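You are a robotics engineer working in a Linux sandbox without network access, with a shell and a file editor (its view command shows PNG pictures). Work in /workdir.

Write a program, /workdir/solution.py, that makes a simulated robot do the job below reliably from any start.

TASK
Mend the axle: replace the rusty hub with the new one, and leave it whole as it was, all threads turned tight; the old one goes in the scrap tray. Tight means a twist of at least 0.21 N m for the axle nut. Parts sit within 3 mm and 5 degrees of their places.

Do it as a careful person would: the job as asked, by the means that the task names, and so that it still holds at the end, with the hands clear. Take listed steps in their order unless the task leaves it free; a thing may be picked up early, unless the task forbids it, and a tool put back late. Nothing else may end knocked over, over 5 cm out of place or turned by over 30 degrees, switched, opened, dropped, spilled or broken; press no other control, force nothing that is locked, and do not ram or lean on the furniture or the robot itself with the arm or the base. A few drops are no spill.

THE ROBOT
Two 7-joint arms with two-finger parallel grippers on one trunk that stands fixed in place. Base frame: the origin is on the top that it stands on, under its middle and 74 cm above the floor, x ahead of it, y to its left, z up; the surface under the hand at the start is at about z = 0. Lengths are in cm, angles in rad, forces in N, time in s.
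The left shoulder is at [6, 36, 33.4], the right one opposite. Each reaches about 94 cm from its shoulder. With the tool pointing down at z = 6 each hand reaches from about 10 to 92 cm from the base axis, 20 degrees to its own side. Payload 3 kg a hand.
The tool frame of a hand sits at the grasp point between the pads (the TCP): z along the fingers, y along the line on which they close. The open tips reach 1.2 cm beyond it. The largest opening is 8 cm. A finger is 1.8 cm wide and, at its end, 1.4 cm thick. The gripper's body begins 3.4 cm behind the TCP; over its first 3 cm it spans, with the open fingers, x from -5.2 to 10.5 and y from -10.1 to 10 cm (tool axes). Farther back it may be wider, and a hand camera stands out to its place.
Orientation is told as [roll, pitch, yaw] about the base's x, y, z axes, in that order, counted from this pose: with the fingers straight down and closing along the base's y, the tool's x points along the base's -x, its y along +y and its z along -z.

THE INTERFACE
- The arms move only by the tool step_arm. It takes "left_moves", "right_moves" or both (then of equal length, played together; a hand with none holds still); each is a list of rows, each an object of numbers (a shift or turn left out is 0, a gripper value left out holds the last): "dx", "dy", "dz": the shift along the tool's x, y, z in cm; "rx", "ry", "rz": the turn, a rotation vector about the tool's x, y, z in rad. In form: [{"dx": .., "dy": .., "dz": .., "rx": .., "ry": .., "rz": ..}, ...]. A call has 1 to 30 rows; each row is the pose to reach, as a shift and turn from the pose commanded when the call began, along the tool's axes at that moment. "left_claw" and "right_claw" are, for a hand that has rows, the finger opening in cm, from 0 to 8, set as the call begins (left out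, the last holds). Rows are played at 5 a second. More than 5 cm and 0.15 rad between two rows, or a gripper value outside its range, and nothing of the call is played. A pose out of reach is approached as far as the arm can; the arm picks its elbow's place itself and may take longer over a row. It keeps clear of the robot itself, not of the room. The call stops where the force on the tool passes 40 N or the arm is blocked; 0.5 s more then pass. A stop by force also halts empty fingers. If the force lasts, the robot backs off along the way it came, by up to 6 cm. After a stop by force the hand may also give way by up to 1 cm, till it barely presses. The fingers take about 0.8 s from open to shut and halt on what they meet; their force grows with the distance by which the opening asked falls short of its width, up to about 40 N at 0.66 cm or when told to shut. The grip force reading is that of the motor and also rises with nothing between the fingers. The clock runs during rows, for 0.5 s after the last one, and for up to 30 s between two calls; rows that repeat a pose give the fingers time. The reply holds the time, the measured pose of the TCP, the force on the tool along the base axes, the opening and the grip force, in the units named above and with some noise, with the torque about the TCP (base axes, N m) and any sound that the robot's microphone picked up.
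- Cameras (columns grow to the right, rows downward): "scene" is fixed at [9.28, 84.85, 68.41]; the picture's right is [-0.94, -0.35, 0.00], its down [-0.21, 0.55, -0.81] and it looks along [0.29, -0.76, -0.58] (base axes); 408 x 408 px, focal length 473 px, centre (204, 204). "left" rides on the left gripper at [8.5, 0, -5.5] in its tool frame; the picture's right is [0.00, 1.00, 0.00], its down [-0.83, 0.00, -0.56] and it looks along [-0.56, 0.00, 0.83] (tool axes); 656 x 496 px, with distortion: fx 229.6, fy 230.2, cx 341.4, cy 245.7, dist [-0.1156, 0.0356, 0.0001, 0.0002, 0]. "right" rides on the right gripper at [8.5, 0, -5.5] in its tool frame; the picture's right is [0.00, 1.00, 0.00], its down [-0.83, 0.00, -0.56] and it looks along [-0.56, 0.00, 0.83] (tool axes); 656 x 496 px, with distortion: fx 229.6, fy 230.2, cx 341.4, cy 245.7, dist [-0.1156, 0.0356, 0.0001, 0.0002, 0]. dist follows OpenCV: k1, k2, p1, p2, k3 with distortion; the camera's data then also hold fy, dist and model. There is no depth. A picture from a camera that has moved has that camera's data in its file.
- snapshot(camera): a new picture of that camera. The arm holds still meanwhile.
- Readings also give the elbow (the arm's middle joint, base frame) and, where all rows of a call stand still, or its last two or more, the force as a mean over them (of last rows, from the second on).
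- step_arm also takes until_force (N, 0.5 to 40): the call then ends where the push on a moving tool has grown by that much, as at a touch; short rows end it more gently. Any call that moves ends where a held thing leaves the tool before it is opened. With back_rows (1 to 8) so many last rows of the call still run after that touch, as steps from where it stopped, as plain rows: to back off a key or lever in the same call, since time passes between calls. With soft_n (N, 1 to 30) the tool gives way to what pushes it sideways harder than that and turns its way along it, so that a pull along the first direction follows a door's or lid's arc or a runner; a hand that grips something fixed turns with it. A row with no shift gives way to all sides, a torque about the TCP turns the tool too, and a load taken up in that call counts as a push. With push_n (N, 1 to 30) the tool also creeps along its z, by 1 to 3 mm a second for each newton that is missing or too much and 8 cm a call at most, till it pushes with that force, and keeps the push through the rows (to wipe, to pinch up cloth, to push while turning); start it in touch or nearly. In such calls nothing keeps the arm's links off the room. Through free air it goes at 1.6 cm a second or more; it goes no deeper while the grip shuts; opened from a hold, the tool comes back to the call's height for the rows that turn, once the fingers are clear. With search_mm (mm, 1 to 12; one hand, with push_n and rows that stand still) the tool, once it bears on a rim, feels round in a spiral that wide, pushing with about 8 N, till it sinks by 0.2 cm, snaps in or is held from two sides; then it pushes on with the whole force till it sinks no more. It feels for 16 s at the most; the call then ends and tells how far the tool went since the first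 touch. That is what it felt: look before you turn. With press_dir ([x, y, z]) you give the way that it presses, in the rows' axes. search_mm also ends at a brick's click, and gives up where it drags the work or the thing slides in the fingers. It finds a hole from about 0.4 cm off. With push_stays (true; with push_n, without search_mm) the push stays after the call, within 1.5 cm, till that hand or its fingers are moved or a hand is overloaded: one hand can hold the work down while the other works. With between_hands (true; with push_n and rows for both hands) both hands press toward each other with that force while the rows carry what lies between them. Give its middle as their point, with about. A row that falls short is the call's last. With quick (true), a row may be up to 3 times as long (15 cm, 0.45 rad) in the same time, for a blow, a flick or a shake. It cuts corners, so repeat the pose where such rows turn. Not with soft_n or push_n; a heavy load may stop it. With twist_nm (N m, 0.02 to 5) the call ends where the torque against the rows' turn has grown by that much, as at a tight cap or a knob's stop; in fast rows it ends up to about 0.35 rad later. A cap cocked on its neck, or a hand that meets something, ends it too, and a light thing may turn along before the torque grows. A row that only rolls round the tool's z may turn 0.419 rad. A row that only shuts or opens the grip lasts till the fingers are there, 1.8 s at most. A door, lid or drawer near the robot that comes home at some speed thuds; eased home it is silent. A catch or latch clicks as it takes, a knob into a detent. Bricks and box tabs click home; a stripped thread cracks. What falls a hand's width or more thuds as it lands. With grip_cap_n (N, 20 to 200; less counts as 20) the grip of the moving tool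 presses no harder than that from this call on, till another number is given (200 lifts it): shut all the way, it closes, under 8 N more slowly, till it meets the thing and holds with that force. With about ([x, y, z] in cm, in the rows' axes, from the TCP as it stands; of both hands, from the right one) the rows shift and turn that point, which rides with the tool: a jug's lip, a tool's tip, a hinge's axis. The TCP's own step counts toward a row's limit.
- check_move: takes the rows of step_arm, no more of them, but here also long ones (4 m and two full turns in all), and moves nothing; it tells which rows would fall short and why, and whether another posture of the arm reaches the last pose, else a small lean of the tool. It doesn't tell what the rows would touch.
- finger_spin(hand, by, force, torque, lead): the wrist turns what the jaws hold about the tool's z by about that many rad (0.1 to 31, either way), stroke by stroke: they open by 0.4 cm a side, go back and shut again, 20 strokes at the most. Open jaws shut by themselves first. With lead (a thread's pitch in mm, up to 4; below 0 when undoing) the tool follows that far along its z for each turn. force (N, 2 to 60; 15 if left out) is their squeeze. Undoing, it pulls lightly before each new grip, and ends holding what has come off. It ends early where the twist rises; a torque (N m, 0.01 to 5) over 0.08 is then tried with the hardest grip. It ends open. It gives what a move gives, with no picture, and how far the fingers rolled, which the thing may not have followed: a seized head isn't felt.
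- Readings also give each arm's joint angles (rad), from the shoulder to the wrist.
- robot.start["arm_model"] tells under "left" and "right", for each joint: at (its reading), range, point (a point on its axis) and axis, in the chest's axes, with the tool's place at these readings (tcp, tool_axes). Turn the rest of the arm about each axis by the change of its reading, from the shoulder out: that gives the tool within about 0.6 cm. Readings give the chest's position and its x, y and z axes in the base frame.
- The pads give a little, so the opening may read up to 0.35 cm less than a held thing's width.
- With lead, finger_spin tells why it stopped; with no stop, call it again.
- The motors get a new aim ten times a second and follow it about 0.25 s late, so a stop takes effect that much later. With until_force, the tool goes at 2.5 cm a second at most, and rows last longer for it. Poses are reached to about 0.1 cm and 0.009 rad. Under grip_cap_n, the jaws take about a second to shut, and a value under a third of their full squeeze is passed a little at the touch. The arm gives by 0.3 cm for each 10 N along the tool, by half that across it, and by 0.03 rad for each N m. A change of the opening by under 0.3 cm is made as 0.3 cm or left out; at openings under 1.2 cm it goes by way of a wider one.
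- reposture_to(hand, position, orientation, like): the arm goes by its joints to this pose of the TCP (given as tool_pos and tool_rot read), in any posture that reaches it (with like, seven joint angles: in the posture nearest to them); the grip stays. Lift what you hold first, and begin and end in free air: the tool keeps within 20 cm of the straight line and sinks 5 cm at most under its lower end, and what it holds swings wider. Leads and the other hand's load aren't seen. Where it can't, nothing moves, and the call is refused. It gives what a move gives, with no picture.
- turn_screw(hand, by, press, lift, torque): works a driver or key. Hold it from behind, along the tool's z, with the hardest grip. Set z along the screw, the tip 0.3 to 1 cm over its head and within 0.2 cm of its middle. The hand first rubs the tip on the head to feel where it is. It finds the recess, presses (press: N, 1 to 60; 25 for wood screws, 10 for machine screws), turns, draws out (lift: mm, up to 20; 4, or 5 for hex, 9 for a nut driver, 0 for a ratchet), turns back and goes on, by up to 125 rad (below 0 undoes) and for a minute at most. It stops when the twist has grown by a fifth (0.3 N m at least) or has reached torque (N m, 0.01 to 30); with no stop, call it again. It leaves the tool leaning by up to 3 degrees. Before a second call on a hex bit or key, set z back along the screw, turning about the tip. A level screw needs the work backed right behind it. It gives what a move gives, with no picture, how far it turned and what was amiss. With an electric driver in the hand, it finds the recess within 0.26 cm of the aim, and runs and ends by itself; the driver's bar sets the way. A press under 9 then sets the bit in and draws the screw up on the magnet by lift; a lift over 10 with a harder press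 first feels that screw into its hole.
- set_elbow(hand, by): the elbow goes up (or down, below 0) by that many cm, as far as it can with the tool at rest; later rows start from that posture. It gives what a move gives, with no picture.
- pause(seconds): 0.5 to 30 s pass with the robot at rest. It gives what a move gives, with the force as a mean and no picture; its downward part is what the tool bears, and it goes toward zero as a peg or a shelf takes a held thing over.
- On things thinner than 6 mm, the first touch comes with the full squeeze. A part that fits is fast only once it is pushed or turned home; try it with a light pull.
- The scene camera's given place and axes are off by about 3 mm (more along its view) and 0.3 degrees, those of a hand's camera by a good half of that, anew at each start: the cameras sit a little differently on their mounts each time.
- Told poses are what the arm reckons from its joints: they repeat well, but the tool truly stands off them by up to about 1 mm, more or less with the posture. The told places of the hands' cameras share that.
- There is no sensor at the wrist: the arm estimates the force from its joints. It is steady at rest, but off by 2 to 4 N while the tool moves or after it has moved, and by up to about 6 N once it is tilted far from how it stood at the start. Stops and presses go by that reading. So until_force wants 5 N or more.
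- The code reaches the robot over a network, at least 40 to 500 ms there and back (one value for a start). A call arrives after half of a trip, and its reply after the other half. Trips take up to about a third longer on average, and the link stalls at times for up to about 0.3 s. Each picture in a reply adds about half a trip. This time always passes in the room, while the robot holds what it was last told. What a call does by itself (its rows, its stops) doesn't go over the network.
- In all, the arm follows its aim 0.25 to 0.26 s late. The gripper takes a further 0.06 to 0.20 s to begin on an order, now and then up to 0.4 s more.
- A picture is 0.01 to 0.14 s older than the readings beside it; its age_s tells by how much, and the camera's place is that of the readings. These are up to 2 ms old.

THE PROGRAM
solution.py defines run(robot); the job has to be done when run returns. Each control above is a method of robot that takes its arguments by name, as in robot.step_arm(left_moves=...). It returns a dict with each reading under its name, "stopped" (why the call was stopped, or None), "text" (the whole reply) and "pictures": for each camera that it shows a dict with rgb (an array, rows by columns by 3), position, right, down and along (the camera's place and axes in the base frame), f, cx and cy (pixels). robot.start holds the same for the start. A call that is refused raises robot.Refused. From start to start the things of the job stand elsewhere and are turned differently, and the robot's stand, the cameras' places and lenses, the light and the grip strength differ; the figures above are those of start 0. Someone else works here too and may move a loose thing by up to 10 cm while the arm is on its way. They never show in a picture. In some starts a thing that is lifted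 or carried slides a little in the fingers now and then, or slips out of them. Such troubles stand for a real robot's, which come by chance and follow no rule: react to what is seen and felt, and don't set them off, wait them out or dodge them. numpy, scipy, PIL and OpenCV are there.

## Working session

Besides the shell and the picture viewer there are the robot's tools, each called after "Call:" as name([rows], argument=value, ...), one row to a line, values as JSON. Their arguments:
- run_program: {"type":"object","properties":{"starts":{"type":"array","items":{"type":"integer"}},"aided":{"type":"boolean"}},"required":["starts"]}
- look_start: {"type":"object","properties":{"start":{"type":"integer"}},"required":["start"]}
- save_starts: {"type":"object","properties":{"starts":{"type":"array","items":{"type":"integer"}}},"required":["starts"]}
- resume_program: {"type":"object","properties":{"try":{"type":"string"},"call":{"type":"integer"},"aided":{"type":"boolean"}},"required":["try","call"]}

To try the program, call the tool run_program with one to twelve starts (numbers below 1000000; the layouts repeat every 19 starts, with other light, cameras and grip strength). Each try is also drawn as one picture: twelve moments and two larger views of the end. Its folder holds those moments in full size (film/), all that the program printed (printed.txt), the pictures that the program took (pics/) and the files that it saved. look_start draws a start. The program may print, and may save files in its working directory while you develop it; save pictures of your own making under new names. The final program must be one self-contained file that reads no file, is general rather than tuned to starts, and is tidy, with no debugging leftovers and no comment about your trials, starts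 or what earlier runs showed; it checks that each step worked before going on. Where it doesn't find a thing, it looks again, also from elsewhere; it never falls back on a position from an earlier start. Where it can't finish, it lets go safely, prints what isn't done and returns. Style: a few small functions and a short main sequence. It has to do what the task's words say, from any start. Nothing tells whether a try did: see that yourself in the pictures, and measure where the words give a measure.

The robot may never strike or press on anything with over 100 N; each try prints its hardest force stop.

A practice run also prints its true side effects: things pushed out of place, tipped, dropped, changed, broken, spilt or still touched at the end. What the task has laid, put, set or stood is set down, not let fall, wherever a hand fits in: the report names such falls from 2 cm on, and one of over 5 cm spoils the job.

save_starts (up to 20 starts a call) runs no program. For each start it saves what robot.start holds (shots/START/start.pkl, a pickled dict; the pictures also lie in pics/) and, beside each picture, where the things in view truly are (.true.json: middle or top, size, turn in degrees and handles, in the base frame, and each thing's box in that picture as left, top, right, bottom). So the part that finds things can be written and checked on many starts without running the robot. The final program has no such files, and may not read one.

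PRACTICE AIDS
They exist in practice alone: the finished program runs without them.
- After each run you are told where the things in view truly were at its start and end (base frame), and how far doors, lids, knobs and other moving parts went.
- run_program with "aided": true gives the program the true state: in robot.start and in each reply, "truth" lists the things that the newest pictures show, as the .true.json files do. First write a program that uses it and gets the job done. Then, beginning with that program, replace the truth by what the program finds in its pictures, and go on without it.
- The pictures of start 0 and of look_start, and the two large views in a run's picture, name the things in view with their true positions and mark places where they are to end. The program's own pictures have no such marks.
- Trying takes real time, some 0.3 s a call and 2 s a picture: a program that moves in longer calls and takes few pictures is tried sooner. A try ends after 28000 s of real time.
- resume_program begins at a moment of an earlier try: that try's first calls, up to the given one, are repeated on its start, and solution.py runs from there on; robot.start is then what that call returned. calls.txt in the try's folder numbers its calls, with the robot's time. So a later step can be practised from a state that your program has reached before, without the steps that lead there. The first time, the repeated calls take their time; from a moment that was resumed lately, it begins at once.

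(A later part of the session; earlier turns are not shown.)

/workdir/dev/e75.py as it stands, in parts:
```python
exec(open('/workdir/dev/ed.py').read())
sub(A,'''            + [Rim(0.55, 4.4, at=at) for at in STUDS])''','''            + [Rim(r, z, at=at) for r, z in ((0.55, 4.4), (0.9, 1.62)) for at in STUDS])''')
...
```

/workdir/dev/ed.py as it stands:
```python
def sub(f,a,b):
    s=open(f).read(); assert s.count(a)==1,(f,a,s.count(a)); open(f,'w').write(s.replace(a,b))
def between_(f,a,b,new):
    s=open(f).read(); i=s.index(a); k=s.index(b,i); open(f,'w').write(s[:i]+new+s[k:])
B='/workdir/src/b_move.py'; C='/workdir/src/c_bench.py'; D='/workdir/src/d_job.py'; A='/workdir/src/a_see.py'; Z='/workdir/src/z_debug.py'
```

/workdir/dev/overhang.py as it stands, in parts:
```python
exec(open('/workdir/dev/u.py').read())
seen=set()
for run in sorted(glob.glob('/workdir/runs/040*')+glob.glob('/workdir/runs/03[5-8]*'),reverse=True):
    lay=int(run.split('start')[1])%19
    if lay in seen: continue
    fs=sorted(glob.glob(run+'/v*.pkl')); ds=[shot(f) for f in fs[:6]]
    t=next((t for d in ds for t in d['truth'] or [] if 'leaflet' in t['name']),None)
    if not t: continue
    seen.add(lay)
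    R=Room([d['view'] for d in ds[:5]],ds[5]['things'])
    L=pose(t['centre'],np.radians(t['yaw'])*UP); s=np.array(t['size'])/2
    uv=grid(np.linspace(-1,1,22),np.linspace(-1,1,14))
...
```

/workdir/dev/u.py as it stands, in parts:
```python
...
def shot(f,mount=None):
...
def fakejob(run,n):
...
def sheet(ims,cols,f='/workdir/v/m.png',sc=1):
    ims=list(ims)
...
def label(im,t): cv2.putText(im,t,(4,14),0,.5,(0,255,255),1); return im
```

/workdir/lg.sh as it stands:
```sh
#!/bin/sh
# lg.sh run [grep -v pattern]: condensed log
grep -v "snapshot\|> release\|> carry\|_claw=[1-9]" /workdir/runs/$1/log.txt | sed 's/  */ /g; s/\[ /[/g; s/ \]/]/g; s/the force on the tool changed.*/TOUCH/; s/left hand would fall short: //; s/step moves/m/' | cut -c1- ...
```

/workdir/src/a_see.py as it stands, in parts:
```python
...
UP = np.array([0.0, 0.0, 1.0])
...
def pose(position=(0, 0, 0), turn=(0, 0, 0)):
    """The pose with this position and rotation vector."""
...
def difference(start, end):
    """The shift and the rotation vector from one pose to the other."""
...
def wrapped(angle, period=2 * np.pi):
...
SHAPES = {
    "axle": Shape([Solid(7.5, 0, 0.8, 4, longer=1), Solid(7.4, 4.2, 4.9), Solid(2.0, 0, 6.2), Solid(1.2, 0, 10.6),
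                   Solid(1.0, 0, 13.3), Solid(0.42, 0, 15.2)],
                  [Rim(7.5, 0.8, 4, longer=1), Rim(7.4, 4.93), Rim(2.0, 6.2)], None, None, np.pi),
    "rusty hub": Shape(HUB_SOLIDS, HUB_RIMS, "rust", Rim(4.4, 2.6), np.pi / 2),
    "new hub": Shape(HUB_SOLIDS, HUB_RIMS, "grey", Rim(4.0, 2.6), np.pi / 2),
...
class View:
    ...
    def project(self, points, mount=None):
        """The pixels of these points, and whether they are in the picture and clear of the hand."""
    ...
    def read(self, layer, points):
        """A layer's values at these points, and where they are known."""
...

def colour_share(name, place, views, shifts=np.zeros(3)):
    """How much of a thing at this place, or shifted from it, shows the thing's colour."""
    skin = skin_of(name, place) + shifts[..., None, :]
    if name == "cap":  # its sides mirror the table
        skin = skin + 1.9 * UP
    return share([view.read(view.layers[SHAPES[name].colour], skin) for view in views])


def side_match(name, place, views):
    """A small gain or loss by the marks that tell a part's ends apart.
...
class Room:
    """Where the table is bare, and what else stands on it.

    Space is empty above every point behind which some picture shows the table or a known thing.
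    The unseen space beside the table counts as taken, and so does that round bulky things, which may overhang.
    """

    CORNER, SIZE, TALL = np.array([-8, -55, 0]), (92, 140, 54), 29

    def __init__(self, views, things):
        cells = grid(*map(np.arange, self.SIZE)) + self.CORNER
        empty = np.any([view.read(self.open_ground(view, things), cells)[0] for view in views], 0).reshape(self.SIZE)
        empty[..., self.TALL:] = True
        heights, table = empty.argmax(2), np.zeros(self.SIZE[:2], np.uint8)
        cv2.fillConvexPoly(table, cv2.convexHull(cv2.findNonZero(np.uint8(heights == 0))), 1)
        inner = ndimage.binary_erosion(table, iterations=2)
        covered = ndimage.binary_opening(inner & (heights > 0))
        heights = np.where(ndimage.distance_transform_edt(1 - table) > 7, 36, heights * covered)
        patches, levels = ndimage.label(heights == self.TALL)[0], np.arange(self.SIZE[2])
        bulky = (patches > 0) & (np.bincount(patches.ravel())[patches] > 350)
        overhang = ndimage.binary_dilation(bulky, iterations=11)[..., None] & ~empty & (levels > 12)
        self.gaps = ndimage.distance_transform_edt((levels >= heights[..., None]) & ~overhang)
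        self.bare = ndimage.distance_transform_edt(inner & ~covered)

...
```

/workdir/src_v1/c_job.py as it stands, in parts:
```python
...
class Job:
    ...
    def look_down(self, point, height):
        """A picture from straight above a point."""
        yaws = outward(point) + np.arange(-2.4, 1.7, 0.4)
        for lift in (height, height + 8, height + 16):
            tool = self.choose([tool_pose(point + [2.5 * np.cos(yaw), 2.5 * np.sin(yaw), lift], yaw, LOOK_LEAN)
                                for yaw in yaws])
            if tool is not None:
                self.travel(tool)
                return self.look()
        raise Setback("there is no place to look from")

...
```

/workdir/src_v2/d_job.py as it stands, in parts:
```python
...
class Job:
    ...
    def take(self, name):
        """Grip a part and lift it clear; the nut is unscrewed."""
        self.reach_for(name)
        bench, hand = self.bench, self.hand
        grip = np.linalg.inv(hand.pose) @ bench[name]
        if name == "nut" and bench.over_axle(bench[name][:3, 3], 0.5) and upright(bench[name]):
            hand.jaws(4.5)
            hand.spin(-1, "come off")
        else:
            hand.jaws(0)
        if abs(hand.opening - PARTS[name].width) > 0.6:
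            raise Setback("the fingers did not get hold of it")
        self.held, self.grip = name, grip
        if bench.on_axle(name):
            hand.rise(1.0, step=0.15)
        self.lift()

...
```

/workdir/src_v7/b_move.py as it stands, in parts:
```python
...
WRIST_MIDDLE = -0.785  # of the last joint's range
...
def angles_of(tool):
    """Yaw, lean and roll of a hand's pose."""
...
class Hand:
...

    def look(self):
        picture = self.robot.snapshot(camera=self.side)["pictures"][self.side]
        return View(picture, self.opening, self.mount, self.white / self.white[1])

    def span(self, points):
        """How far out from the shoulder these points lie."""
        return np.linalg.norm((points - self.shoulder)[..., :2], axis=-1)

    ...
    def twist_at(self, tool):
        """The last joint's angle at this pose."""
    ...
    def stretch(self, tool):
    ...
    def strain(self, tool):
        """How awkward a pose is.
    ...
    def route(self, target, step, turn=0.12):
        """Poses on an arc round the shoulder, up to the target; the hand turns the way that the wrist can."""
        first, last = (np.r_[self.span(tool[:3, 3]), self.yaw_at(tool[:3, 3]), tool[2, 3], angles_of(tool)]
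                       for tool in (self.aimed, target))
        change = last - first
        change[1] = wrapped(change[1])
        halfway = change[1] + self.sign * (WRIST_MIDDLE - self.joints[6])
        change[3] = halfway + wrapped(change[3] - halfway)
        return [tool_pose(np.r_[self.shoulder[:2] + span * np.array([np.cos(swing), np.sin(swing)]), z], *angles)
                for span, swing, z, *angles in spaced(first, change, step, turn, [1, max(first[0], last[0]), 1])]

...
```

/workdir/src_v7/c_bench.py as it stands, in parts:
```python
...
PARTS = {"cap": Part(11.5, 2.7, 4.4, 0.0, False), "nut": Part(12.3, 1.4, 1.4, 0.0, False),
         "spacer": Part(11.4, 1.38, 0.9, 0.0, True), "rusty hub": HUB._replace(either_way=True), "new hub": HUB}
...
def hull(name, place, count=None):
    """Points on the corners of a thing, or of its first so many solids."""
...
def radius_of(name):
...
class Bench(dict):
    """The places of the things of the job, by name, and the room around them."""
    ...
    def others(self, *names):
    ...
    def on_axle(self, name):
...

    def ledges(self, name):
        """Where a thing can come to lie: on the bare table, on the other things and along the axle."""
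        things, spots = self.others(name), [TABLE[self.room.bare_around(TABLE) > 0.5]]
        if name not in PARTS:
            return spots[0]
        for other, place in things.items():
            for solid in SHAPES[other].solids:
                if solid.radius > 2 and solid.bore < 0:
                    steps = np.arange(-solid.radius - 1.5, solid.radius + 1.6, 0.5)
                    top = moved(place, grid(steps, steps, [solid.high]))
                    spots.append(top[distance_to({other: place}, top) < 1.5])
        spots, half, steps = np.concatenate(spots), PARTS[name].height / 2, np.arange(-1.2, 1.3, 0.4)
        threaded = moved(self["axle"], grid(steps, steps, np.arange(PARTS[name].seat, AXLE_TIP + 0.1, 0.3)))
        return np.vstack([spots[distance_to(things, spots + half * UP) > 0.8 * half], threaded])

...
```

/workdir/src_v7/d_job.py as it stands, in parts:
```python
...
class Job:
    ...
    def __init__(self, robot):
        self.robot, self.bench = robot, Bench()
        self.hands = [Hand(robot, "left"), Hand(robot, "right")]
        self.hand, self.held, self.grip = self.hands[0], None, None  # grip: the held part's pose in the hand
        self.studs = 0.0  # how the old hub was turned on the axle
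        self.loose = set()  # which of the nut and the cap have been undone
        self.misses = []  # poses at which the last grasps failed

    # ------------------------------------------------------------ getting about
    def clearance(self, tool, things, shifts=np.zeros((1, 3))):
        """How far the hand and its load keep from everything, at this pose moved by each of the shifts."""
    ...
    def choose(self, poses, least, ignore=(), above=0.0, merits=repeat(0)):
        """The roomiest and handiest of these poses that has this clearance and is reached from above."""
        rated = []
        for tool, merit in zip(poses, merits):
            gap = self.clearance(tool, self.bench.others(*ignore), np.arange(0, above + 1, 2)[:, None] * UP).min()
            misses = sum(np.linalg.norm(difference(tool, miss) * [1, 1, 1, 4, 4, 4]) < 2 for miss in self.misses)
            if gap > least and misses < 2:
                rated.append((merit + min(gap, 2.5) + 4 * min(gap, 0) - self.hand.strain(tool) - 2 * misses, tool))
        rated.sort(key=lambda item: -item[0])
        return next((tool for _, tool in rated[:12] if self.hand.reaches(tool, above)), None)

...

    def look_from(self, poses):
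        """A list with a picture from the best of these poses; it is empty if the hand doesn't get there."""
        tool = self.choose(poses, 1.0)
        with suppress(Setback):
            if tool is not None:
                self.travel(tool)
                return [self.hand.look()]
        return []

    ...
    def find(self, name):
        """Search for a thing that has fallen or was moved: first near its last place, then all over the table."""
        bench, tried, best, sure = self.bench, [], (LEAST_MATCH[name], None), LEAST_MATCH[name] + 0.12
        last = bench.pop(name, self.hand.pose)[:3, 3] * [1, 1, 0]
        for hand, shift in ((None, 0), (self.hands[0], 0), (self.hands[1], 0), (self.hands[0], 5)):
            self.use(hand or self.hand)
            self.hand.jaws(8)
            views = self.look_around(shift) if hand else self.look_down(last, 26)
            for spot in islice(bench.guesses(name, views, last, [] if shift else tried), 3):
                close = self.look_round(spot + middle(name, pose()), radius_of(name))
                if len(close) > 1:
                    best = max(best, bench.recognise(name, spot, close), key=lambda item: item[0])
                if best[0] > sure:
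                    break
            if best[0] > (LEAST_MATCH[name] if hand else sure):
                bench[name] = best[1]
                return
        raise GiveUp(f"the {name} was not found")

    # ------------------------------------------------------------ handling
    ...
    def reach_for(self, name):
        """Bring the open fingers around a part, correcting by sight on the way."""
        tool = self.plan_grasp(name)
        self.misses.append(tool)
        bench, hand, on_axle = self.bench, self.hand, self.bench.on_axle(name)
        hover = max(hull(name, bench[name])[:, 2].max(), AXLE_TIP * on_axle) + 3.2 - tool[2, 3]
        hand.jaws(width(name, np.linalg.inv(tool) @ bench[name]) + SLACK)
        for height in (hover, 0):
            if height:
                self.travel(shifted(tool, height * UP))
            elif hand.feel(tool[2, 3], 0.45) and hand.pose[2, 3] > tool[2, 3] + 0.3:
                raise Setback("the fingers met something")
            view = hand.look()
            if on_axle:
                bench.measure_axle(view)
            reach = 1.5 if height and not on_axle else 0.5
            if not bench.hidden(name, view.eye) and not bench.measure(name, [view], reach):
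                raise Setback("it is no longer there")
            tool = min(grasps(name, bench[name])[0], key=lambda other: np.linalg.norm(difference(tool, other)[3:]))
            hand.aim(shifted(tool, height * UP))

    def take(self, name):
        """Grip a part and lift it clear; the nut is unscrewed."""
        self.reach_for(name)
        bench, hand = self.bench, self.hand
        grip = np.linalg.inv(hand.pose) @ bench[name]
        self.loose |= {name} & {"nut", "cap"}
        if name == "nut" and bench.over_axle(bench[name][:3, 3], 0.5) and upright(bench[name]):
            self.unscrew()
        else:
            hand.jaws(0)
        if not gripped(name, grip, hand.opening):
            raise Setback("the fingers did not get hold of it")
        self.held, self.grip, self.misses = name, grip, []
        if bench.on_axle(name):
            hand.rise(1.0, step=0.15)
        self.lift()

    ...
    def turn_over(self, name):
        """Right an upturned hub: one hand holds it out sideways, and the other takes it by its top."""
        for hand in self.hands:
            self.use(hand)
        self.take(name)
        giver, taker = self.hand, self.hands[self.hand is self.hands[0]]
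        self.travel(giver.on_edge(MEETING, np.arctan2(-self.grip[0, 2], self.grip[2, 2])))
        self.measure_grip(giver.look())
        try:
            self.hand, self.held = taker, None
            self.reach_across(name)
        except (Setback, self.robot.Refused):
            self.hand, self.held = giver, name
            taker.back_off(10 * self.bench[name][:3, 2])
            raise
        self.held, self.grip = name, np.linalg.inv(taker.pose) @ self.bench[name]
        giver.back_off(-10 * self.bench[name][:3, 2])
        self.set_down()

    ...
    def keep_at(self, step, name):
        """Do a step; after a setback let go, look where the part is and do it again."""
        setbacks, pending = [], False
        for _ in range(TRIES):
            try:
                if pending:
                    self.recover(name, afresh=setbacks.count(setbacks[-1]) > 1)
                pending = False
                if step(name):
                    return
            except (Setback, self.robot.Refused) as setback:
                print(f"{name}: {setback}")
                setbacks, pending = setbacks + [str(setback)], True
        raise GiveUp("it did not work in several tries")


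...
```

```bash
cd /workdir && ./lg.sh 045_start157 170 | awk '($1>=193 && $1<=207) || ($1>=331 && $1<=350)'; cat > /tmp/a.py <<'E'
exec(open('/workdir/dev/u.py').read())
ims=[]
for n in (124,129,316):
    d=shot(f'/workdir/runs/045_start157/v{n:03d}.pkl'); im=d['view'].picture['rgb'][...,::-1].copy(); ims.append(label(im,str(n)))
j,d=fakejob('045_start157',129); R=j.bench.room; occ=R.gaps==0
H=np.where(occ.any(2),occ.shape[2]-occ[...,::-1].argmax(2),0); H0=(~occ).argmax(2)
im=cv2.applyColorMap(np.uint8(H*7),cv2.COLORMAP_VIRIDIS); im[(H0<H)]//=2; im[R.bare>0]+=np.uint8([60,30,0]); im=cv2.resize(im,None,fx=4,fy=4,interpolation=cv2.INTER_NEAREST)
P=lambda p:tuple(int(v) for v in (p-R.CORNER+.5)[[1,0]]*4)
for n in j.bench: cv2.circle(im,P(j.bench[n][:3,3]),int(radius_of(n)*4),(255,255,255))
ims.append(np.pad(im,((0,496-im.shape[0]),(0,656-im.shape[1]),(0,0)))); sheet(ims,2)
E
python3 /tmp/a.py
```

```text
194 530.1 m=24 [45.18 39.37 25.79] [0. 0.37 -0.72] F [-1. -0. -1.] op 7.99 q [-0.2 -0.2 0.2 2.5 -0.2 1.2 -0.6] 
195 535.5 m=24 [44.31 18.17 8.21] [-0. 0.65 -1.84] F [0. -0. -1.] op 7.99 q [0.1 0.3 0.5 2.4 -1. 1. -0.4] 
196 535.5 measure new hub True m=0.72 at [44.61 18.32 2.68] yaw -15 tilt 0
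197 537.1 m=2 [44.51 18.36 8.5] [-0. 0.65 -1.84] F [-0. 0. -2.] op 7.99 
198 538.1 m=2 [44.51 18.35 8.49] [-0. 0.65 -1.83] F [-1. 1. -1.] op 7.99 
199 540.7 m=10 force=8 [44.57 18.34 4.83] [-0. 0.65 -1.84] F [1. -0. -2.] op 7.99 
200 540.7 measure new hub True m=0.76 at [44.6 18.34 2.7] yaw -15 tilt 0
201 543.2 m=1 _claw=0 [44.59 18.33 4.85] [0. 0.65 -1.83] F [2. -0. -1.] op 5.18 
202 544.2 m=2 [44.53 18.43 6.28] [-0. 0.65 -1.83] F [-0. 1. -13.] op 5.18 
202 544.2 > slide_on new hub 
204 551.0 m=24 [31.65 8.19 20.93] [-0. 0.65 1.6] F [2. 1. -12.] op 5.18 q [-1.1 0.3 1.5 2.6 -2.3 -0.4 -1.9] 
205 552.9 m=9 [29.36 7.15 21.56] [-0.02 0.65 1.14] F [1. -0. -11.] op 5.18 left hand out of reach, approached as far as the arm can: ro 
205 552.9 SETBACK the arm did not get there
205 552.9 > recover new hub 
206 553.9 m=2 [29.34 7.07 21.68] [-0.02 0.65 1.14] F [0. -0. -11.] op 5.18 
206 553.9 > set_down new hub 
207 553.9 check: NO row 5 (row 5: joint 3, 5 at its end (1 is at the shoulder); short by 4.1 cm and 4.59 rad; another post
331 770.1 refines [58.5 43.5 0.] 0.45/0 0.32/90 0.21/90 0.26/90 0.26/90 0.45/0 0.42/47 0.34/32 => 0.65 [60.99 42.8 0.5] 3
331 770.1 < find spacer None at [60.99 42.8 0.5] yaw 0 tilt 0 cpu 87
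331 770.1 > put_on spacer 
331 770.1 > take spacer at [60.99 42.8 0.5] yaw 0 tilt 0
334 776.6 m=9 [61.41 43.03 5.64] [-0.02 0. -1.57] F [-1. 6. 30.] op 6.4 
334 776.6 SETBACK the arm did not get there
334 776.6 > recover spacer 
336 779.7 m=2 [61.27 42.93 5.64] [-0.01 0. -1.57] F [3. 3. 19.] op 7.95 
336 779.7 > check spacer 
337 779.7 measure spacer True m=0.70 at [60.99 42.76 0.51] yaw 0 tilt 0
337 779.7 > put_on spacer 
337 779.7 > take spacer at [60.99 42.76 0.51] yaw 0 tilt 0
340 785.0 m=24 [61.05 42.71 5.55] [-0.05 -0.03 -0.02] F [-1. 0. 3.] op 6.37 q [-0.1 0.5 -0. 2.2 0.2 0.4 -0.3] the force on the tool passed its limit at 46 N (the readings
340 785.0 SETBACK the arm was stopped (stopped in row 15 (left hand): the force on the tool passed its limit at 46 N (the readings are from after the stop); the commanded
340 785.0 > recover spacer 
342 787.0 m=2 [61.04 42.68 5.98] [-0.04 -0.03 -0.02] F [-2. -0. 0.] op 7.99 
342 787.0 > check spacer 
343 787.0 measure spacer True m=0.73 at [61.23 42.8 0.48] yaw 0 tilt 0
343 787.0 > put_on spacer 
343 787.0 > take spacer at [61.23 42.8 0.48] yaw 0 tilt 0
346 791.0 m=8 [61.21 42.81 4.07] [-0. -0. -0.78] F [1. -1. 1.] op 6.37 
347 791.0 measure spacer True m=0.77 at [61.22 42.75 0.46] yaw 0 tilt 0
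348 793.6 m=8 force=8 [61.2 42.85 1.37] [0. -0. -0.78] F [1. -0. 0.] op 6.37 
349 793.6 measure spacer True m=0.73 at [61.22 42.72 0.49] yaw 0 tilt 0
350 794.9 m=2 [61.15 42.74 1.37] [0. -0. -0.78] F [1. 1. 1.] op 6.37 
```

View /workdir/v/m.png

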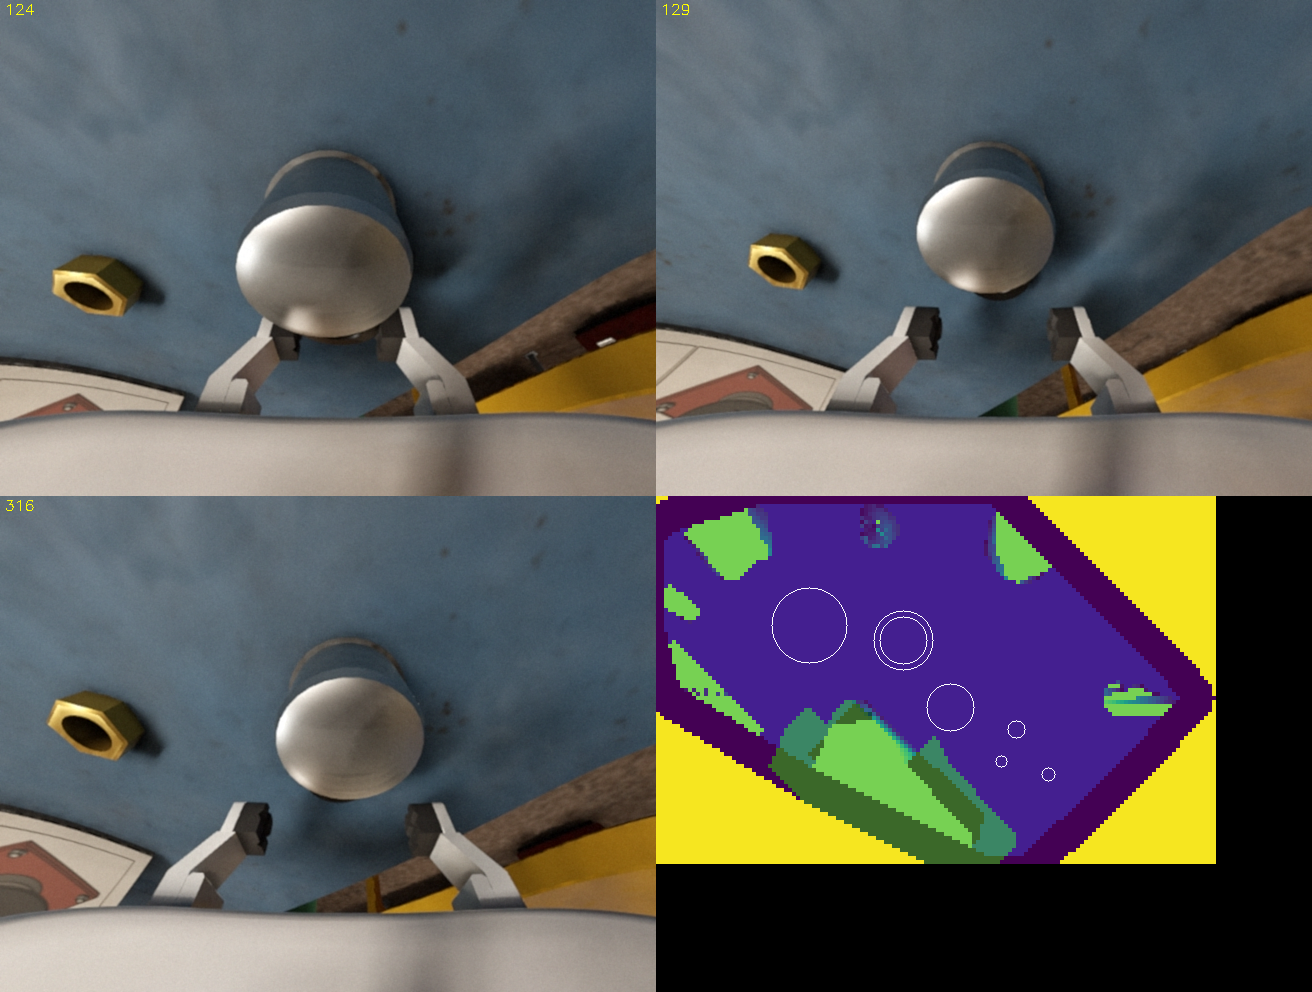

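```bash
cd /workdir && ./lg.sh 045_start157 130 | awk '($1>=54 && $1<=124)' | grep -v "m=2 \|axle"| cut -c1-110 | head -70; cat > /tmp/a.py <<'E'
exec(open('/workdir/dev/u.py').read())
ims=[]
for f in sorted(glob.glob('/workdir/runs/045_start157/v*.pkl')):
    n=int(f[-7:-4])
    if 66<=n<=124:
        d=shot(f); v=d['view']; im=v.picture['rgb'][...,::-1].copy()
        px,sh=v.project(hull('cap',pose((49.86,34.56,0))))
        if sh.any():
            for p in px[sh]: cv2.circle(im,(int(p.real),int(p.imag)),1,(0,255,0),-1)
            ims.append(label(im,str(n)))
sheet(ims[:9],3,sc=.6)
E
python3 /tmp/a.py
```

```text
 56 90.3 m=17 [27.58 6.38 19.07] [0. 0. -1.18] F [-1. 2. -0.] op 7.46 q [0.8 -0.3 0.2 2.8 0.1 0.6 -0.3] 
 57 90.3 measure cap True m=0.66 at [27.53 6.33 13.73] yaw -113 tilt 0
 58 93.8 m=12 force=8 [27.55 6.33 14.3] [0. 0. -1.18] F [-0. 0. -0.] op 7.46 
 59 93.8 measure cap True m=0.74 at [27.55 6.32 13.78] yaw -113 tilt 0
 60 96.0 m=1 _claw=0 [27.56 6.32 14.31] [0. 0. -1.18] F [-0. -0. -0.] op 4.62 
 61 98.2 m=8 [27.54 6.36 15.31] [0. 0. -1.18] F [-1. 0. -0.] op 4.62 
 62 99.5 m=3 [27.55 6.4 19.15] [0. 0. -1.18] F [-0. 0. -0.] op 4.62 
 62 99.5 > set_down cap 
 64 105.8 m=24 [47.51 26.64 7.21] [0. 0. -0.4] F [0. -0. 0.] op 4.62 q [0.3 0.2 -0.1 2.6 0. 0.3 -0.2] 
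 65 107.9 m=7 [50.02 34.53 4.15] [-0. 0. -0.2] F [0. -0. -1.] op 4.62 
 66 107.9 grip cap True e=0.74 change [-0.15 -0.06 0.01 0.01 -0.03 -0.] at [50.11 34.46 3.62] yaw -56 tilt 2
 68 111.4 m=14 force=8 [49.96 34.51 2.79] [0.01 0.02 -0.2] F [-0. 1. 1.] op 4.62 q [0.2 0.4 -0.1 2.5 0.2 0.2 -
 70 113.9 m=4 [49.94 34.48 7.75] [0.01 0.02 -0.2] F [-0. 0. 0.] op 6.2 
 70 113.9 > check cap 
 71 113.9 measure cap True m=0.66 at [49.86 34.56 2.22] yaw -56 tilt 0
 71 113.9 < take_off cap True at [49.86 34.56 2.22] yaw -56 tilt 0 cpu 22
 71 113.9 > take_off nut 
 71 113.9 > take nut at [27.56 6.36 13.01] yaw -45 tilt 0
 74 119.1 m=15 [27.61 6.45 18.48] [0. 0. -1.31] F [0. 1. -0.] op 5.81 q [0.8 -0.3 0.2 2.8 0.1 0.6 -0.4] 
 75 119.1 measure nut True m=0.70 at [27.55 6.44 13.08] yaw -75 tilt 0
 76 121.4 m=6 [27.58 6.49 18.54] [-0. -0. -1.83] F [0. 1. 0.] op 5.81 
 77 124.4 m=12 force=8 [27.6 6.46 13.91] [-0. -0. -1.83] F [0. 1. -0.] op 5.81 
 78 124.4 measure nut True m=0.82 at [27.57 6.46 13.09] yaw -75 tilt 0
 80 188.5 fing by=-25 [27.57 6.36 14.22] [-0.01 -0. 0.97] F [0. 2. -0.] op 4.55 q [0.4 -0.2 0.6 2.8 0.2 0.4 1.
 81 252.8 fing by=-25 [27.58 6.36 14.45] [0. -0.01 0.99] F [-0. 0. -0.] op 4.55 q [0.3 -0.2 0.7 2.8 0.2 0.5 1.
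 82 254.1 m=1 _claw=0 [27.58 6.36 14.45] [0. -0.01 0.99] F [-0. 0. -0.] op 2.94 
 83 255.6 m=10 force=8 [27.58 6.36 14.45] [0. -0.01 0.99] F [-1. 0. -0.] op 2.94 TOUCH
 85 320.1 fing by=-25 [27.57 6.36 14.71] [0.01 -0. 1.51] F [-0. 1. -1.] op 4.55 q [-0.1 -0.3 1.2 2.8 0.6 0.6 2
 86 321.6 m=1 _claw=0 [27.57 6.36 14.71] [0.01 -0. 1.51] F [-0. 1. -1.] op 2.94 
 87 324.2 m=10 force=8 [27.55 6.39 15.51] [0.01 -0. 1.51] F [-1. 1. -0.] op 2.94 
 88 326.4 m=8 [27.53 6.32 16.56] [0.01 -0. 1.51] F [0. -1. -1.] op 2.94 
 89 327.4 > set_down nut 
 91 333.8 m=24 [49.41 18.93 31.43] [0.01 0. 0.6] F [-0. 0. -1.] op 2.94 q [-0.5 -0.3 0.8 2.4 0.3 1. 0.8] 
 92 337.0 m=21 [57.88 32.43 11.86] [0. -0. 0.1] F [-1. 0. -0.] op 0.0 q [-0.6 0.4 0.6 2.3 -0.4 0.6 0.5] heard:
 92 337.0 SETBACK it slipped out of the fingers
 92 337.0 > recover nut 
 94 339.4 m=3 [57.85 32.45 14.86] [0. -0. 0.11] F [0. 1. -2.] op 1.58 
 94 339.4 > find nut 
 97 344.5 m=14 [59.01 34.67 25.98] [0. 0.6 1.13] F [-1. 1. 2.] op 7.99 q [-0.8 0.3 0.7 2. 0.4 1.3 0.9] 
100 347.4 m=9 [57.92 34.99 15.12] [0. 0. 1.6] F [-0. 0. -0.] op 7.99 
103 351.9 m=17 [54.19 32.22 9.12] [-0. 0. -0.3] F [0. 0. 0.] op 7.99 q [-0.7 0.4 0.7 2.4 -0.6 0.5 0.2] 
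106 357.7 m=24 [54.02 31.24 14.9] [-0. 0. -3.08] F [0. 0. -0.] op 7.99 q [-1.3 0.7 1.4 2.4 -0.9 0.8 -2.3] 
108 360.6 set_ by=20 [53.99 31.17 15.11] [-0. 0. 3.08] F [0. 0. -1.] op 7.99 q [-0.7 0.2 0.8 2.5 -0.2 0.6 -2.9
109 360.6 refines [58. 31. 0.] 0.89/0 0.89/0 0.89/0 0.89/0 0.89/0 0.89/0 0.89/0 0.89/0 => 1.21 [57.8 30.77 0.7
109 360.6 < find nut None at [57.8 30.77 0.71] yaw -20 tilt 0 cpu 27
109 360.6 > take_off nut 
109 360.6 < take_off nut True at [57.8 30.77 0.71] yaw -20 tilt 0 cpu 27
109 360.6 > take_off spacer 
109 360.6 > take spacer at [27.55 6.36 11.91] yaw -45 tilt 0
112 370.8 m=24 [35.28 9.43 17.69] [0. 0. -1.66] F [0. 0. 0.] op 6.4 q [-0.5 -0.6 1.3 2.7 0.8 0.8 -1.5] 
113 373.1 m=8 [27.6 6.32 18.4] [0. -0. -1.18] F [0. 1. -0.] op 6.4 
114 374.8 set_ by=20 [27.62 6.28 18.42] [0. -0. -1.18] F [0. 0. 0.] op 6.4 q [0.3 -0.3 0.7 2.8 0.4 0.6 -0.5] 
115 374.8 measure spacer True m=0.69 at [27.61 6.32 11.82] yaw -45 tilt 0
116 378.7 m=14 force=8 [27.61 6.31 12.79] [0. -0. -1.18] F [-1. 0. 1.] op 6.4 q [0.2 -0.1 0.8 2.8 0.2 0.4 -0.4
117 378.7 measure spacer True m=0.71 at [27.59 6.29 11.91] yaw -45 tilt 0
118 380.4 m=1 _claw=0 [27.61 6.31 12.79] [0. -0.01 -1.18] F [-2. -0. 1.] op 3.46 
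119 382.6 m=8 [27.59 6.32 13.75] [0. -0.01 -1.18] F [-1. 0. -1.] op 3.46 
120 384.0 m=4 [27.61 6.29 17.86] [0. -0. -1.18] F [-0. 0. -1.] op 3.46 
120 384.0 > set_down spacer 
122 390.3 m=24 [49.5 18.88 27.23] [-0. 0. -0.65] F [-0. -1. 0.] op 3.46 q [-0.1 -0.2 0.4 2.4 0.1 0.9 -0.3] 
123 395.1 m=21 [61.02 42.57 2.79] [0. 0. -0.2] F [-0. 0. -0.] op 3.43 q [-0.3 0.6 0.2 2.2 -0.2 0.4 -0.2] 
124 395.1 grip spacer False e=0.06 change [0. 0. 0. 0. 0. 0.] at [61.02 42.55 1.91] yaw 11 tilt 0
```

View /workdir/v/m.png

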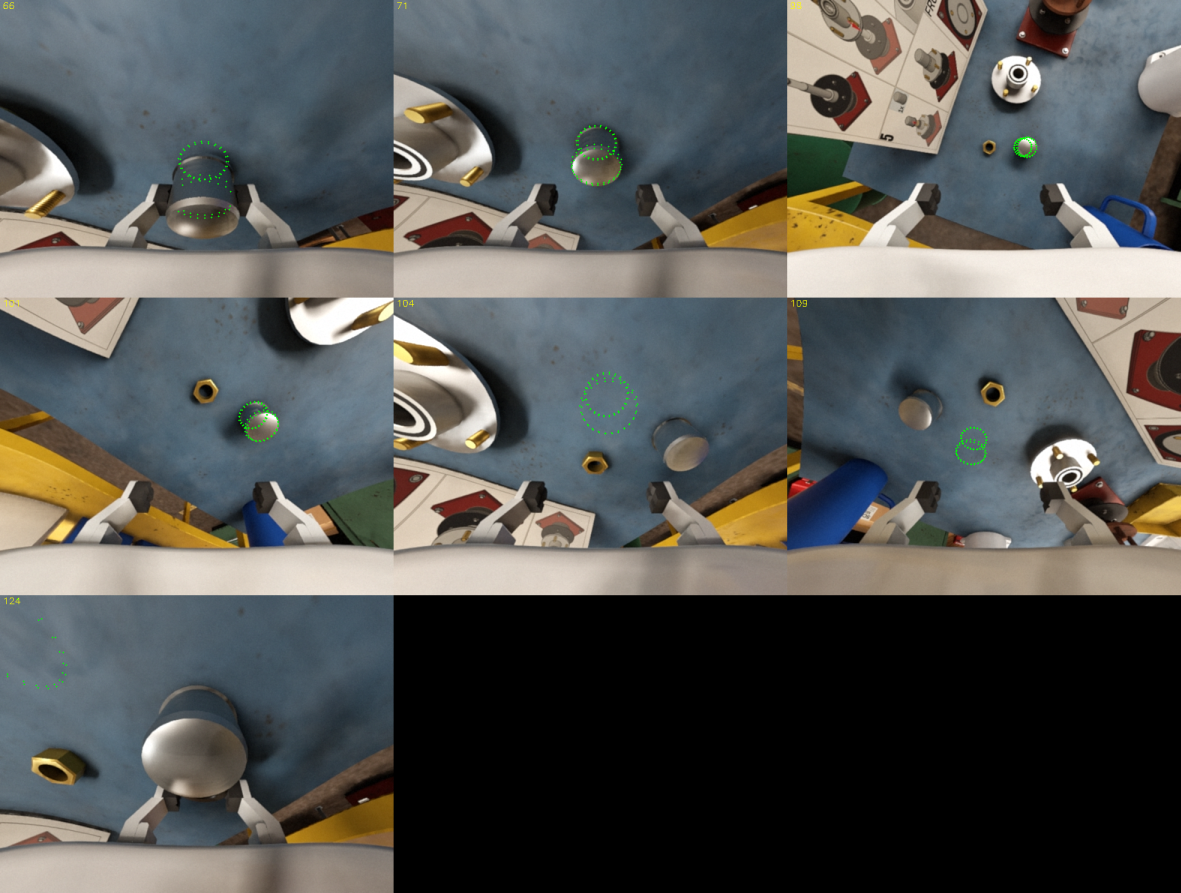

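```bash
cd /workdir && python3 - <<'E'
exec(open('dev/ed.py').read())
sub(A,'''        overhang = ndimage.binary_dilation(bulky, iterations=11)[..., None] & ~empty & (levels > 12)
''','''        overhang = ndimage.binary_dilation(bulky, np.ones((11, 17)), origin=(-5, 0))[..., None] & ~empty & (levels > 12)
''')
sub(A,'and so does that round bulky things, which may overhang.','and so does that beside and behind bulky things: they may overhang.')
import numpy as np; from scipy import ndimage
b=np.zeros((30,30),bool); b[10,15]=1; r=np.argwhere(ndimage.binary_dilation(b,np.ones((11,17)),origin=(-5,0))); print(r.min(0),r.max(0))
E
```

```text
[10  7] [20 23]
```

```bash
cd /workdir && python3 dev/overhang.py; ./lg.sh 039_start119 150 | grep -A14 "> take new hub" | head -20
```

```text
11 040_start144 sticks out 1.9 at [49. 27.  0.] | gap over axle [22.6 24.6 24.4] hub [17.1 17.3] tray [21.2 21.2]
10 040_start143 sticks out 1.7 at [60. 20. 16.] | gap over axle [22.7 26.  26.1] hub [14.9 14.9] tray [17.4 17.4]
9 040_start142 sticks out 1.7 at [47. 10.  0.] | gap over axle [17.2 18.3 19.5] hub [13.9 15. ] tray [18.1 21.2]
8 040_start141 sticks out 1.9 at [54. 19.  0.] | gap over axle [21.2 23.2 23.2] hub [13.5 13.5] tray [26.9 26.9]
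7 040_start140 sticks out 1.7 at [44. 12.  0.] | gap over axle [18.2 21.8 21.7] hub [16.6 17.3] tray [28.6 29.5]
6 040_start139 sticks out 1.3 at [46. 14.  0.] | gap over axle [19.5 22.9 22.8] hub [11.9 12.8] tray [22.2 22.2]
5 040_start138 sticks out 1.0 at [60. 15.  0.] | gap over axle [19.9 21.4 22. ] hub [14.8 11.3] tray [20.1 20.1]
4 040_start137 sticks out 1.1 at [49. 48.  0.] | gap over axle [18.9 21.1 20.9] hub [11.7 11.7] tray [21.8 21.8]
3 040_start136 sticks out 1.8 at [45. 11.  0.] | gap over axle [18.2 21.9 21.8] hub [12.2 12.2] tray [23.4 24.5]
2 040_start135 sticks out 1.3 at [53. 59.  0.] | gap over axle [22.5 24.3 24.3] hub [13.4 13.4] tray [23.9 23.9]
1 040_start134 sticks out 2.2 at [44. 18.  0.] | gap over axle [20.3 24.  26. ] hub [15.5 15.5] tray [19.1 19.1]
0 040_start133 sticks out 1.8 at [54.  6.  0.] | gap over axle [18.8 18.9 19. ] hub [15.6 15.6] tray [24.3 24.5]
18 /038_start18 sticks out 1.7 at [38. 36.  0.] | gap over axle [18.  20.9 20.9] hub [12.2 12.4] tray [19.2 18.8]
17 /038_start17 sticks out 1.0 at [60.  3. 16.] | gap over axle [15.9 18.8 18.9] hub [13.6 13.6] tray [13.4 13.4]
16 /038_start16 sticks out 1.3 at [54. 64.  0.] | gap over axle [22.2 24.2 24.2] hub [15.3 15.3] tray [26.2 26.2]
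15 /038_start15 sticks out 2.4 at [44.  2.  0.] | gap over axle [12.  15.8 15.9] hub [15.9 17.1] tray [21.5 21.1]
14 /038_start14 sticks out 1.5 at [60.  8. 18.] | gap over axle [14.5 16.9 16.7] hub [10.  10.4] tray [24.1 24.1]
13 /038_start13 sticks out 1.3 at [49.  4.  0.] | gap over axle [14.  16.4 16.3] hub [16.2 16.2] tray [21.6 21.6]
12 /038_start12 sticks out 2.1 at [50. 21.  0.] | gap over axle [19.8 22.1 23.1] hub [12.4 12.4] tray [20.3 21.2]
137 446.1 > take new hub at [44.68 18.28 2.3] yaw -15 tilt 0
138 452.2 stepR moves=22 [31.95 -59.96 48.09] [0. 0. -0.7] F [-1. 0. -1.] op 7.99 q [-0.7 -0.6 -0. 2.3 -0. 1.5 -0.] 
141 459.1 m=24 [45.28 39.42 25.71] [0. 0.36 -0.71] F [-1. 3. 1.] op 7.99 q [-0. -0.2 0.1 2.5 -0.2 1.2 -0.6] 
142 463.8 m=20 [44.62 18.22 8.11] [-0.01 0.65 -1.84] F [2. -0. 1.] op 7.99 q [0.3 0.3 0.3 2.4 -0.9 0.9 -0.5] 
143 463.8 measure new hub True m=0.72 at [44.68 18.36 2.67] yaw -15 tilt 0
144 465.7 m=2 [44.66 18.33 8.44] [-0.01 0.64 -1.83] F [0. 0. 1.] op 7.99 
145 468.4 m=10 force=8 [44.6 18.3 4.88] [-0.01 0.64 -1.83] F [2. -0. 2.] op 7.99 
146 468.4 measure new hub True m=0.78 at [44.68 18.39 2.69] yaw -15 tilt 0
147 470.1 m=2 [44.59 18.36 4.86] [0. 0.66 -1.83] F [3. -1. 2.] op 7.99 
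148 472.0 m=1 _claw=0 [44.6 18.34 4.87] [0. 0.65 -1.84] F [1. -2. 7.] op 5.18 
149 473.1 m=2 [44.64 18.35 6.34] [0. 0.66 -1.83] F [1. 1. -12.] op 5.18 
149 473.1 > slide_on new hub 
151 474.9 m=22 [42.97 16.45 11.66] [0. 0.66 -1.72] F [2. 1. 0.] op 0.0 q [0.3 0.2 0.4 2.4 -0.8 1. -0.5] the held thing left the tool; the commanded po
151 474.9 SETBACK it slipped out of the fingers
151 474.9 > recover new hub 
--
166 501.2 > take new hub at [44.2 18.65 2.63] yaw 75 tilt 0
168 517.8 m=9 [44.19 18.59 8.42] [0. 0.65 -1.84] F [1. 0. 1.] op 7.99 
169 517.8 measure new hub True m=0.73 at [44.21 18.66 2.69] yaw 75 tilt 0
170 519.6 m=2 [44.19 18.61 8.44] [0. 0.66 -1.84] F [1. 0. 1.] op 7.99 
```

```bash
cd /workdir && ./lg.sh 039_start119 150 | grep -A6 "> slide_on new hub" | tail -7; cat > /tmp/a.py <<'E'
exec(open('/workdir/dev/u.py').read())
j,d=fakejob('045_start157',200); name='new hub'; hand=j.hand; hand.opening=5.18; hand.joints[6]=-0.4
j.held=name; j.grip=np.linalg.inv(hand.pose)@j.bench[name]; studs=d['studs']
for turn in np.arange(4)*np.pi/2+studs:
    t=j.bench['axle']@pose(6.2*UP,turn*UP)@np.linalg.inv(j.grip)
    gap=j.clearance(t,j.bench.others(name,'axle'),np.arange(0,11.3,2)[:,None]*UP).min()
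    print(angles_of(t).round(2),'twist %.2f gap %.1f strain %.1f stretch %.0f'%(hand.twist_at(t),gap,hand.strain(t),hand.stretch(t)))
E
python3 /tmp/a.py;  ./lg.sh 045_start157 150 | awk '($1>=202 && $1<=204) || ($1>=257 && $1<=261)|| ($1>=300 && $1<=308)'
```

```text
175 527.1 > slide_on new hub 
177 532.4 m=21 [27.66 6.47 21.37] [0.01 0.64 -0.75] F [0. 2. -11.] op 5.18 q [0.7 0. 0.2 2.3 0.1 1.4 0.1] 
178 532.4 grip new hub True e=0.84 change [-0.07 0.16 -0.02 -0.01 -0. 0.01] at [27.8 6.49 19.19] yaw 136 tilt 0
178 532.4 axle [27.69 6.42 0.04] [0.03 0.01 -0.] 
179 534.0 m=2 [27.61 6.39 20.63] [0. 0.65 -0.75] F [1. 2. -11.] op 5.18 
180 539.5 m=24 force=8 [27.58 6.44 13.47] [-0. 0.65 -0.75] F [-0. 0. -12.] op 5.18 q [0.7 0.2 0.2 2.4 0.1 1.2 0.1] 
181 542.2 m=11 force=8 [27.58 6.42 11.04] [0. 0.65 -0.75] F [-2. 1. -11.] op 5.18 TOUCH
[-2.38  0.65 -0.  ] twist -1.44 gap 3.2 strain 4.5 stretch 32
[-0.81  0.65 -0.  ] twist 0.13 gap 3.4 strain 0.2 stretch 42
[ 0.76  0.65 -0.  ] twist 1.70 gap 8.0 strain 2.1 stretch 29
[ 2.33  0.65 -0.  ] twist -3.01 gap 4.0 strain 10.7 stretch 20
202 544.2 m=2 [44.53 18.43 6.28] [-0. 0.65 -1.83] F [-0. 1. -13.] op 5.18 
202 544.2 > slide_on new hub 
204 551.0 m=24 [31.65 8.19 20.93] [-0. 0.65 1.6] F [2. 1. -12.] op 5.18 q [-1.1 0.3 1.5 2.6 -2.3 -0.4 -1.9] 
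257 642.2 m=1 _claw=0 [41.53 20.95 4.85] [0. 0.65 -2.17] F [-0. 0. 1.] op 5.18 
258 643.2 m=2 [41.49 20.89 6.36] [-0. 0.65 -2.17] F [-0. 1. -13.] op 5.18 
258 643.2 > slide_on new hub 
260 649.6 m=24 [30.36 8.45 21.7] [-0. 0.65 1.32] F [0. -1. -12.] op 5.18 q [2.2 -0.5 -1.7 2.4 -2.8 -0.5 -1.6] 
261 650.8 m=6 [29.61 7.87 22.13] [-0.01 0.65 1.19] F [-1. 0. -11.] op 5.18 left hand out of reach, approached as far as the arm can: ro 
261 650.8 SETBACK the arm did not get there
261 650.8 > recover new hub 
300 722.9 m=2 [41.5 21.05 4.89] [0. 0.65 0.99] F [-0. -1. 1.] op 7.99 
301 724.6 m=1 _claw=0 [41.58 21.1 4.94] [-0. 0.65 0.99] F [-1. 1. 1.] op 5.18 
302 725.7 m=2 [41.52 21.11 6.38] [-0. 0.65 0.99] F [-1. 0. -11.] op 5.18 
302 725.7 > slide_on new hub 
304 730.5 m=20 [27.55 6.47 21.27] [0. 0.65 0.76] F [-0. -0. -11.] op 5.18 q [0.4 -0.3 0.3 2.7 0.9 1. 0.8] 
305 730.5 grip new hub True e=0.75 change [0.02 0.12 0.07 0. -0.01 -0.] at [27.44 6.47 19.06] yaw 44 tilt 0
305 730.5 axle [27.58 6.42 0.03] [-0. -0.02 0.] 
306 731.9 m=2 [27.69 6.44 20.65] [0.01 0.66 0.77] F [-1. -0. -10.] op 5.18 
307 737.4 m=24 force=8 [27.69 6.43 13.52] [0.01 0.66 0.77] F [-0. 1. -11.] op 5.18 q [0.5 -0. 0.3 2.7 1. 0.8 0.6] 
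308 740.0 m=11 force=8 [27.68 6.43 11.14] [0.01 0.66 0.77] F [-3. -1. -11.] op 5.18 TOUCH
```

```bash
cd /workdir && python3 - <<'E'
exec(open('dev/ed.py').read())
sub(B,'''        halfway = change[1] + self.sign * (WRIST_MIDDLE - self.joints[6])
''','''        twist = self.joints[6] + wrapped(self.twist_at(self.aimed) - self.joints[6])
        halfway = change[1] + self.sign * (WRIST_MIDDLE - twist)
''')
sub(A,'''def colour_share(name, place, views, shifts=np.zeros(3)):
    """How much of a thing at this place, or shifted from it, shows the thing's colour."""''','''def colour_share(name, place, views, shifts=np.zeros(3), colour=None):
    """How much of a thing at this place, or shifted from it, shows this colour, or else its own."""''')
sub(A,'view.layers[SHAPES[name].colour], skin) for view in views])\n\n\ndef side','view.layers[colour or SHAPES[name].colour], skin) for view in views])\n\n\ndef side')
E
cat > dev/gone.py <<'E'
import os; os.environ['OMP_NUM_THREADS']=os.environ['OPENBLAS_NUM_THREADS']='1'
exec(open('/workdir/dev/u.py').read())
import collections; H=collections.defaultdict(list)
for run in sorted(glob.glob('/workdir/runs/045*')+glob.glob('/workdir/runs/039*')):
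    out=[]
    for f in sorted(glob.glob(run+'/v*.pkl')):
        d=shot(f); b=Bench(d['things'])
        for name in PARTS:
            if name in b and name!=d['held'] and not b.on_axle(name):
                s=float(colour_share(name,b[name],[d['view']],colour='table')); H[name].append(s)
                if s>0.8: out.append(f"{f[-7:-4]}:{name}:{s:.2f}:{np.linalg.norm(d['view'].eye-b[name][:3,3]):.0f}cm")
    print(run[-12:],*out,flush=True)
for n in H: print(n,np.histogram(H[n],[0,.1,.3,.5,.7,.8,.9,1.01])[0])
E
timeout 570 python3 dev/gone.py
```

```text
039_start114
039_start115
039_start116 193:spacer:1.00:13cm 196:spacer:1.00:13cm
039_start117
039_start118
039_start119 106:spacer:1.00:62cm
039_start120 166:spacer:1.00:13cm 169:spacer:1.00:13cm
039_start121
039_start122
039_start123
039_start124
039_start125
045_start153 140:nut:1.00:13cm
045_start154
045_start156
045_start157 104:cap:1.00:15cm 109:cap:1.00:24cm 133:cap:1.00:37cm 136:cap:1.00:15cm 139:cap:1.00:17cm 142:cap:1.00:29cm 150:cap:1.00:49cm 155:cap:1.00:48cm 157:cap:1.00:52cm 157:spacer:1.00:63cm 196:cap:1.00:22cm 200:cap:0.83:20cm 214:cap:1.00:20cm 219:cap:1.00:22cm 220:cap:1.00:22cm 241:cap:1.00:38cm 244:cap:1.00:24cm 247:cap:1.00:23cm 250:cap:0.83:34cm 253:cap:1.00:22cm 256:cap:1.00:19cm 273:cap:1.00:20cm 278:cap:1.00:22cm 285:cap:1.00:38cm 288:cap:1.00:24cm 291:cap:1.00:23cm 294:cap:0.83:34cm 322:cap:1.00:37cm 325:cap:1.00:15cm 328:cap:1.00:17cm 331:cap:1.00:29cm 366:cap:1.00:11cm 369:cap:0.83:8cm 389:cap:1.00:16cm 392:cap:1.00:16cm
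045_start162
045_start164
045_start165
045_start166
045_start167
045_start168
045_start169
045_start170
new hub [818   4   0   0   2   0   0]
cap [992  30   9  15   3   4  30]
nut [829   2   2   2   1   0   1]
spacer [510  25   2   6   1   0   6]
rusty hub [717   2   2   0   0   0   0]
```

```bash
cd /workdir && python3 - <<'E'
exec(open('dev/ed.py').read())
sub(C,'''    def ledges(self, name):''','''    def gone(self, name, view):
        """Whether a picture from close by shows the bare table in a loose part's place."""
        close = np.linalg.norm(view.eye - self[name][:3, 3]) < 50
        return close and not self.on_axle(name) and colour_share(name, self[name], [view], colour="table") > 0.9

    def ledges(self, name):''')
sub(D,'''        self.misses = []  # poses at which the last grasps failed
''','''        self.missing = set()  # parts that a picture has shown to be gone from their place
        self.tried = []  # poses of the grasps that this step has tried
''')
sub(D,'''            misses = sum(np.linalg.norm(difference(tool, miss) * [1, 1, 1, 4, 4, 4]) < 2 for miss in self.misses)
            if gap > least and misses < 2:
                rated.append((merit + min(gap, 2.5) + 4 * min(gap, 0) - self.hand.strain(tool) - 2 * misses, tool))
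''','''            tries = sum(np.linalg.norm(difference(tool, other) * [1, 1, 1, 4, 4, 4]) < 2 for other in self.tried)
            if gap > least and tries < 3:
                rated.append((merit + min(gap, 2.5) + 4 * min(gap, 0) - self.hand.strain(tool) - 2 * tries, tool))
''')
sub(D,'self.misses.append(tool)','self.tried.append(tool)')
sub(D,'self.held, self.grip, self.misses = name, grip, []','self.held, self.grip = name, grip')
sub(D,'''    def look_from(self, poses):''','''    def look(self):
        """A picture from where the hand is. Parts that it shows to be gone are noted."""
        view, parts = self.hand.look(), PARTS.keys() & self.bench.others(self.held).keys()
        self.missing |= {name for name in parts if self.bench.gone(name, view)}
        return view

    def look_from(self, poses):''')
s=open(D).read()
s=s.replace('self.hand.look()','self.look()').replace('hand.look()','self.look()').replace('giver.look()','self.look()').replace('view, parts = self.look()','view, parts = self.hand.look()')
open(D,'w').write(s)
sub(D,'''                bench[name] = best[1]
                return
''','''                bench[name] = best[1]
                self.missing.discard(name)
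                return
''')
sub(D,'''        setbacks, pending = [], False
''','''        setbacks, pending, self.tried = [], False, []
''')
sub(D,'''                pending = False
                if step(name):''','''                pending = False
                for other in sorted(self.missing):
                    self.find(other)
                if step(name):''')
E
grep -n "look()" src/d_job.py; grep -n "misses" src/*.py
```

```text
88:        view, parts = self.hand.look(), PARTS.keys() & self.bench.others(self.held).keys()
98:                return [self.look()]
137:                views.append(self.look())
168:            views.append(self.look())
188:        if turned_over or name not in self.bench or not self.bench.measure(name, [self.look()], 1.0):
238:            view = self.look()
324:        self.measure_grip(self.look())
365:        self.measure_grip(self.look())
384:            if not bench.measure(name, [self.look()], 0.5):
397:        goal, view = self.carry([goals], AXLE_TIP + 1.3 - depth, bench.stack()), self.look()
```

```bash
cd /workdir && python3 - <<'E'
exec(open('dev/ed.py').read())
sub(D,'''        self.held, self.grip = name, grip
        if bench.on_axle''','''        self.held, self.grip = name, grip
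        self.missing.discard(name)
        if bench.on_axle''')
E
./mk.sh src/z_debug.py && awk 'length>120{print FILENAME": "FNR": "length}' src/[a-d]_*.py; cp -r src src_v8
```

```text
1474 solution.py
src/a_see.py: 372: 122
```

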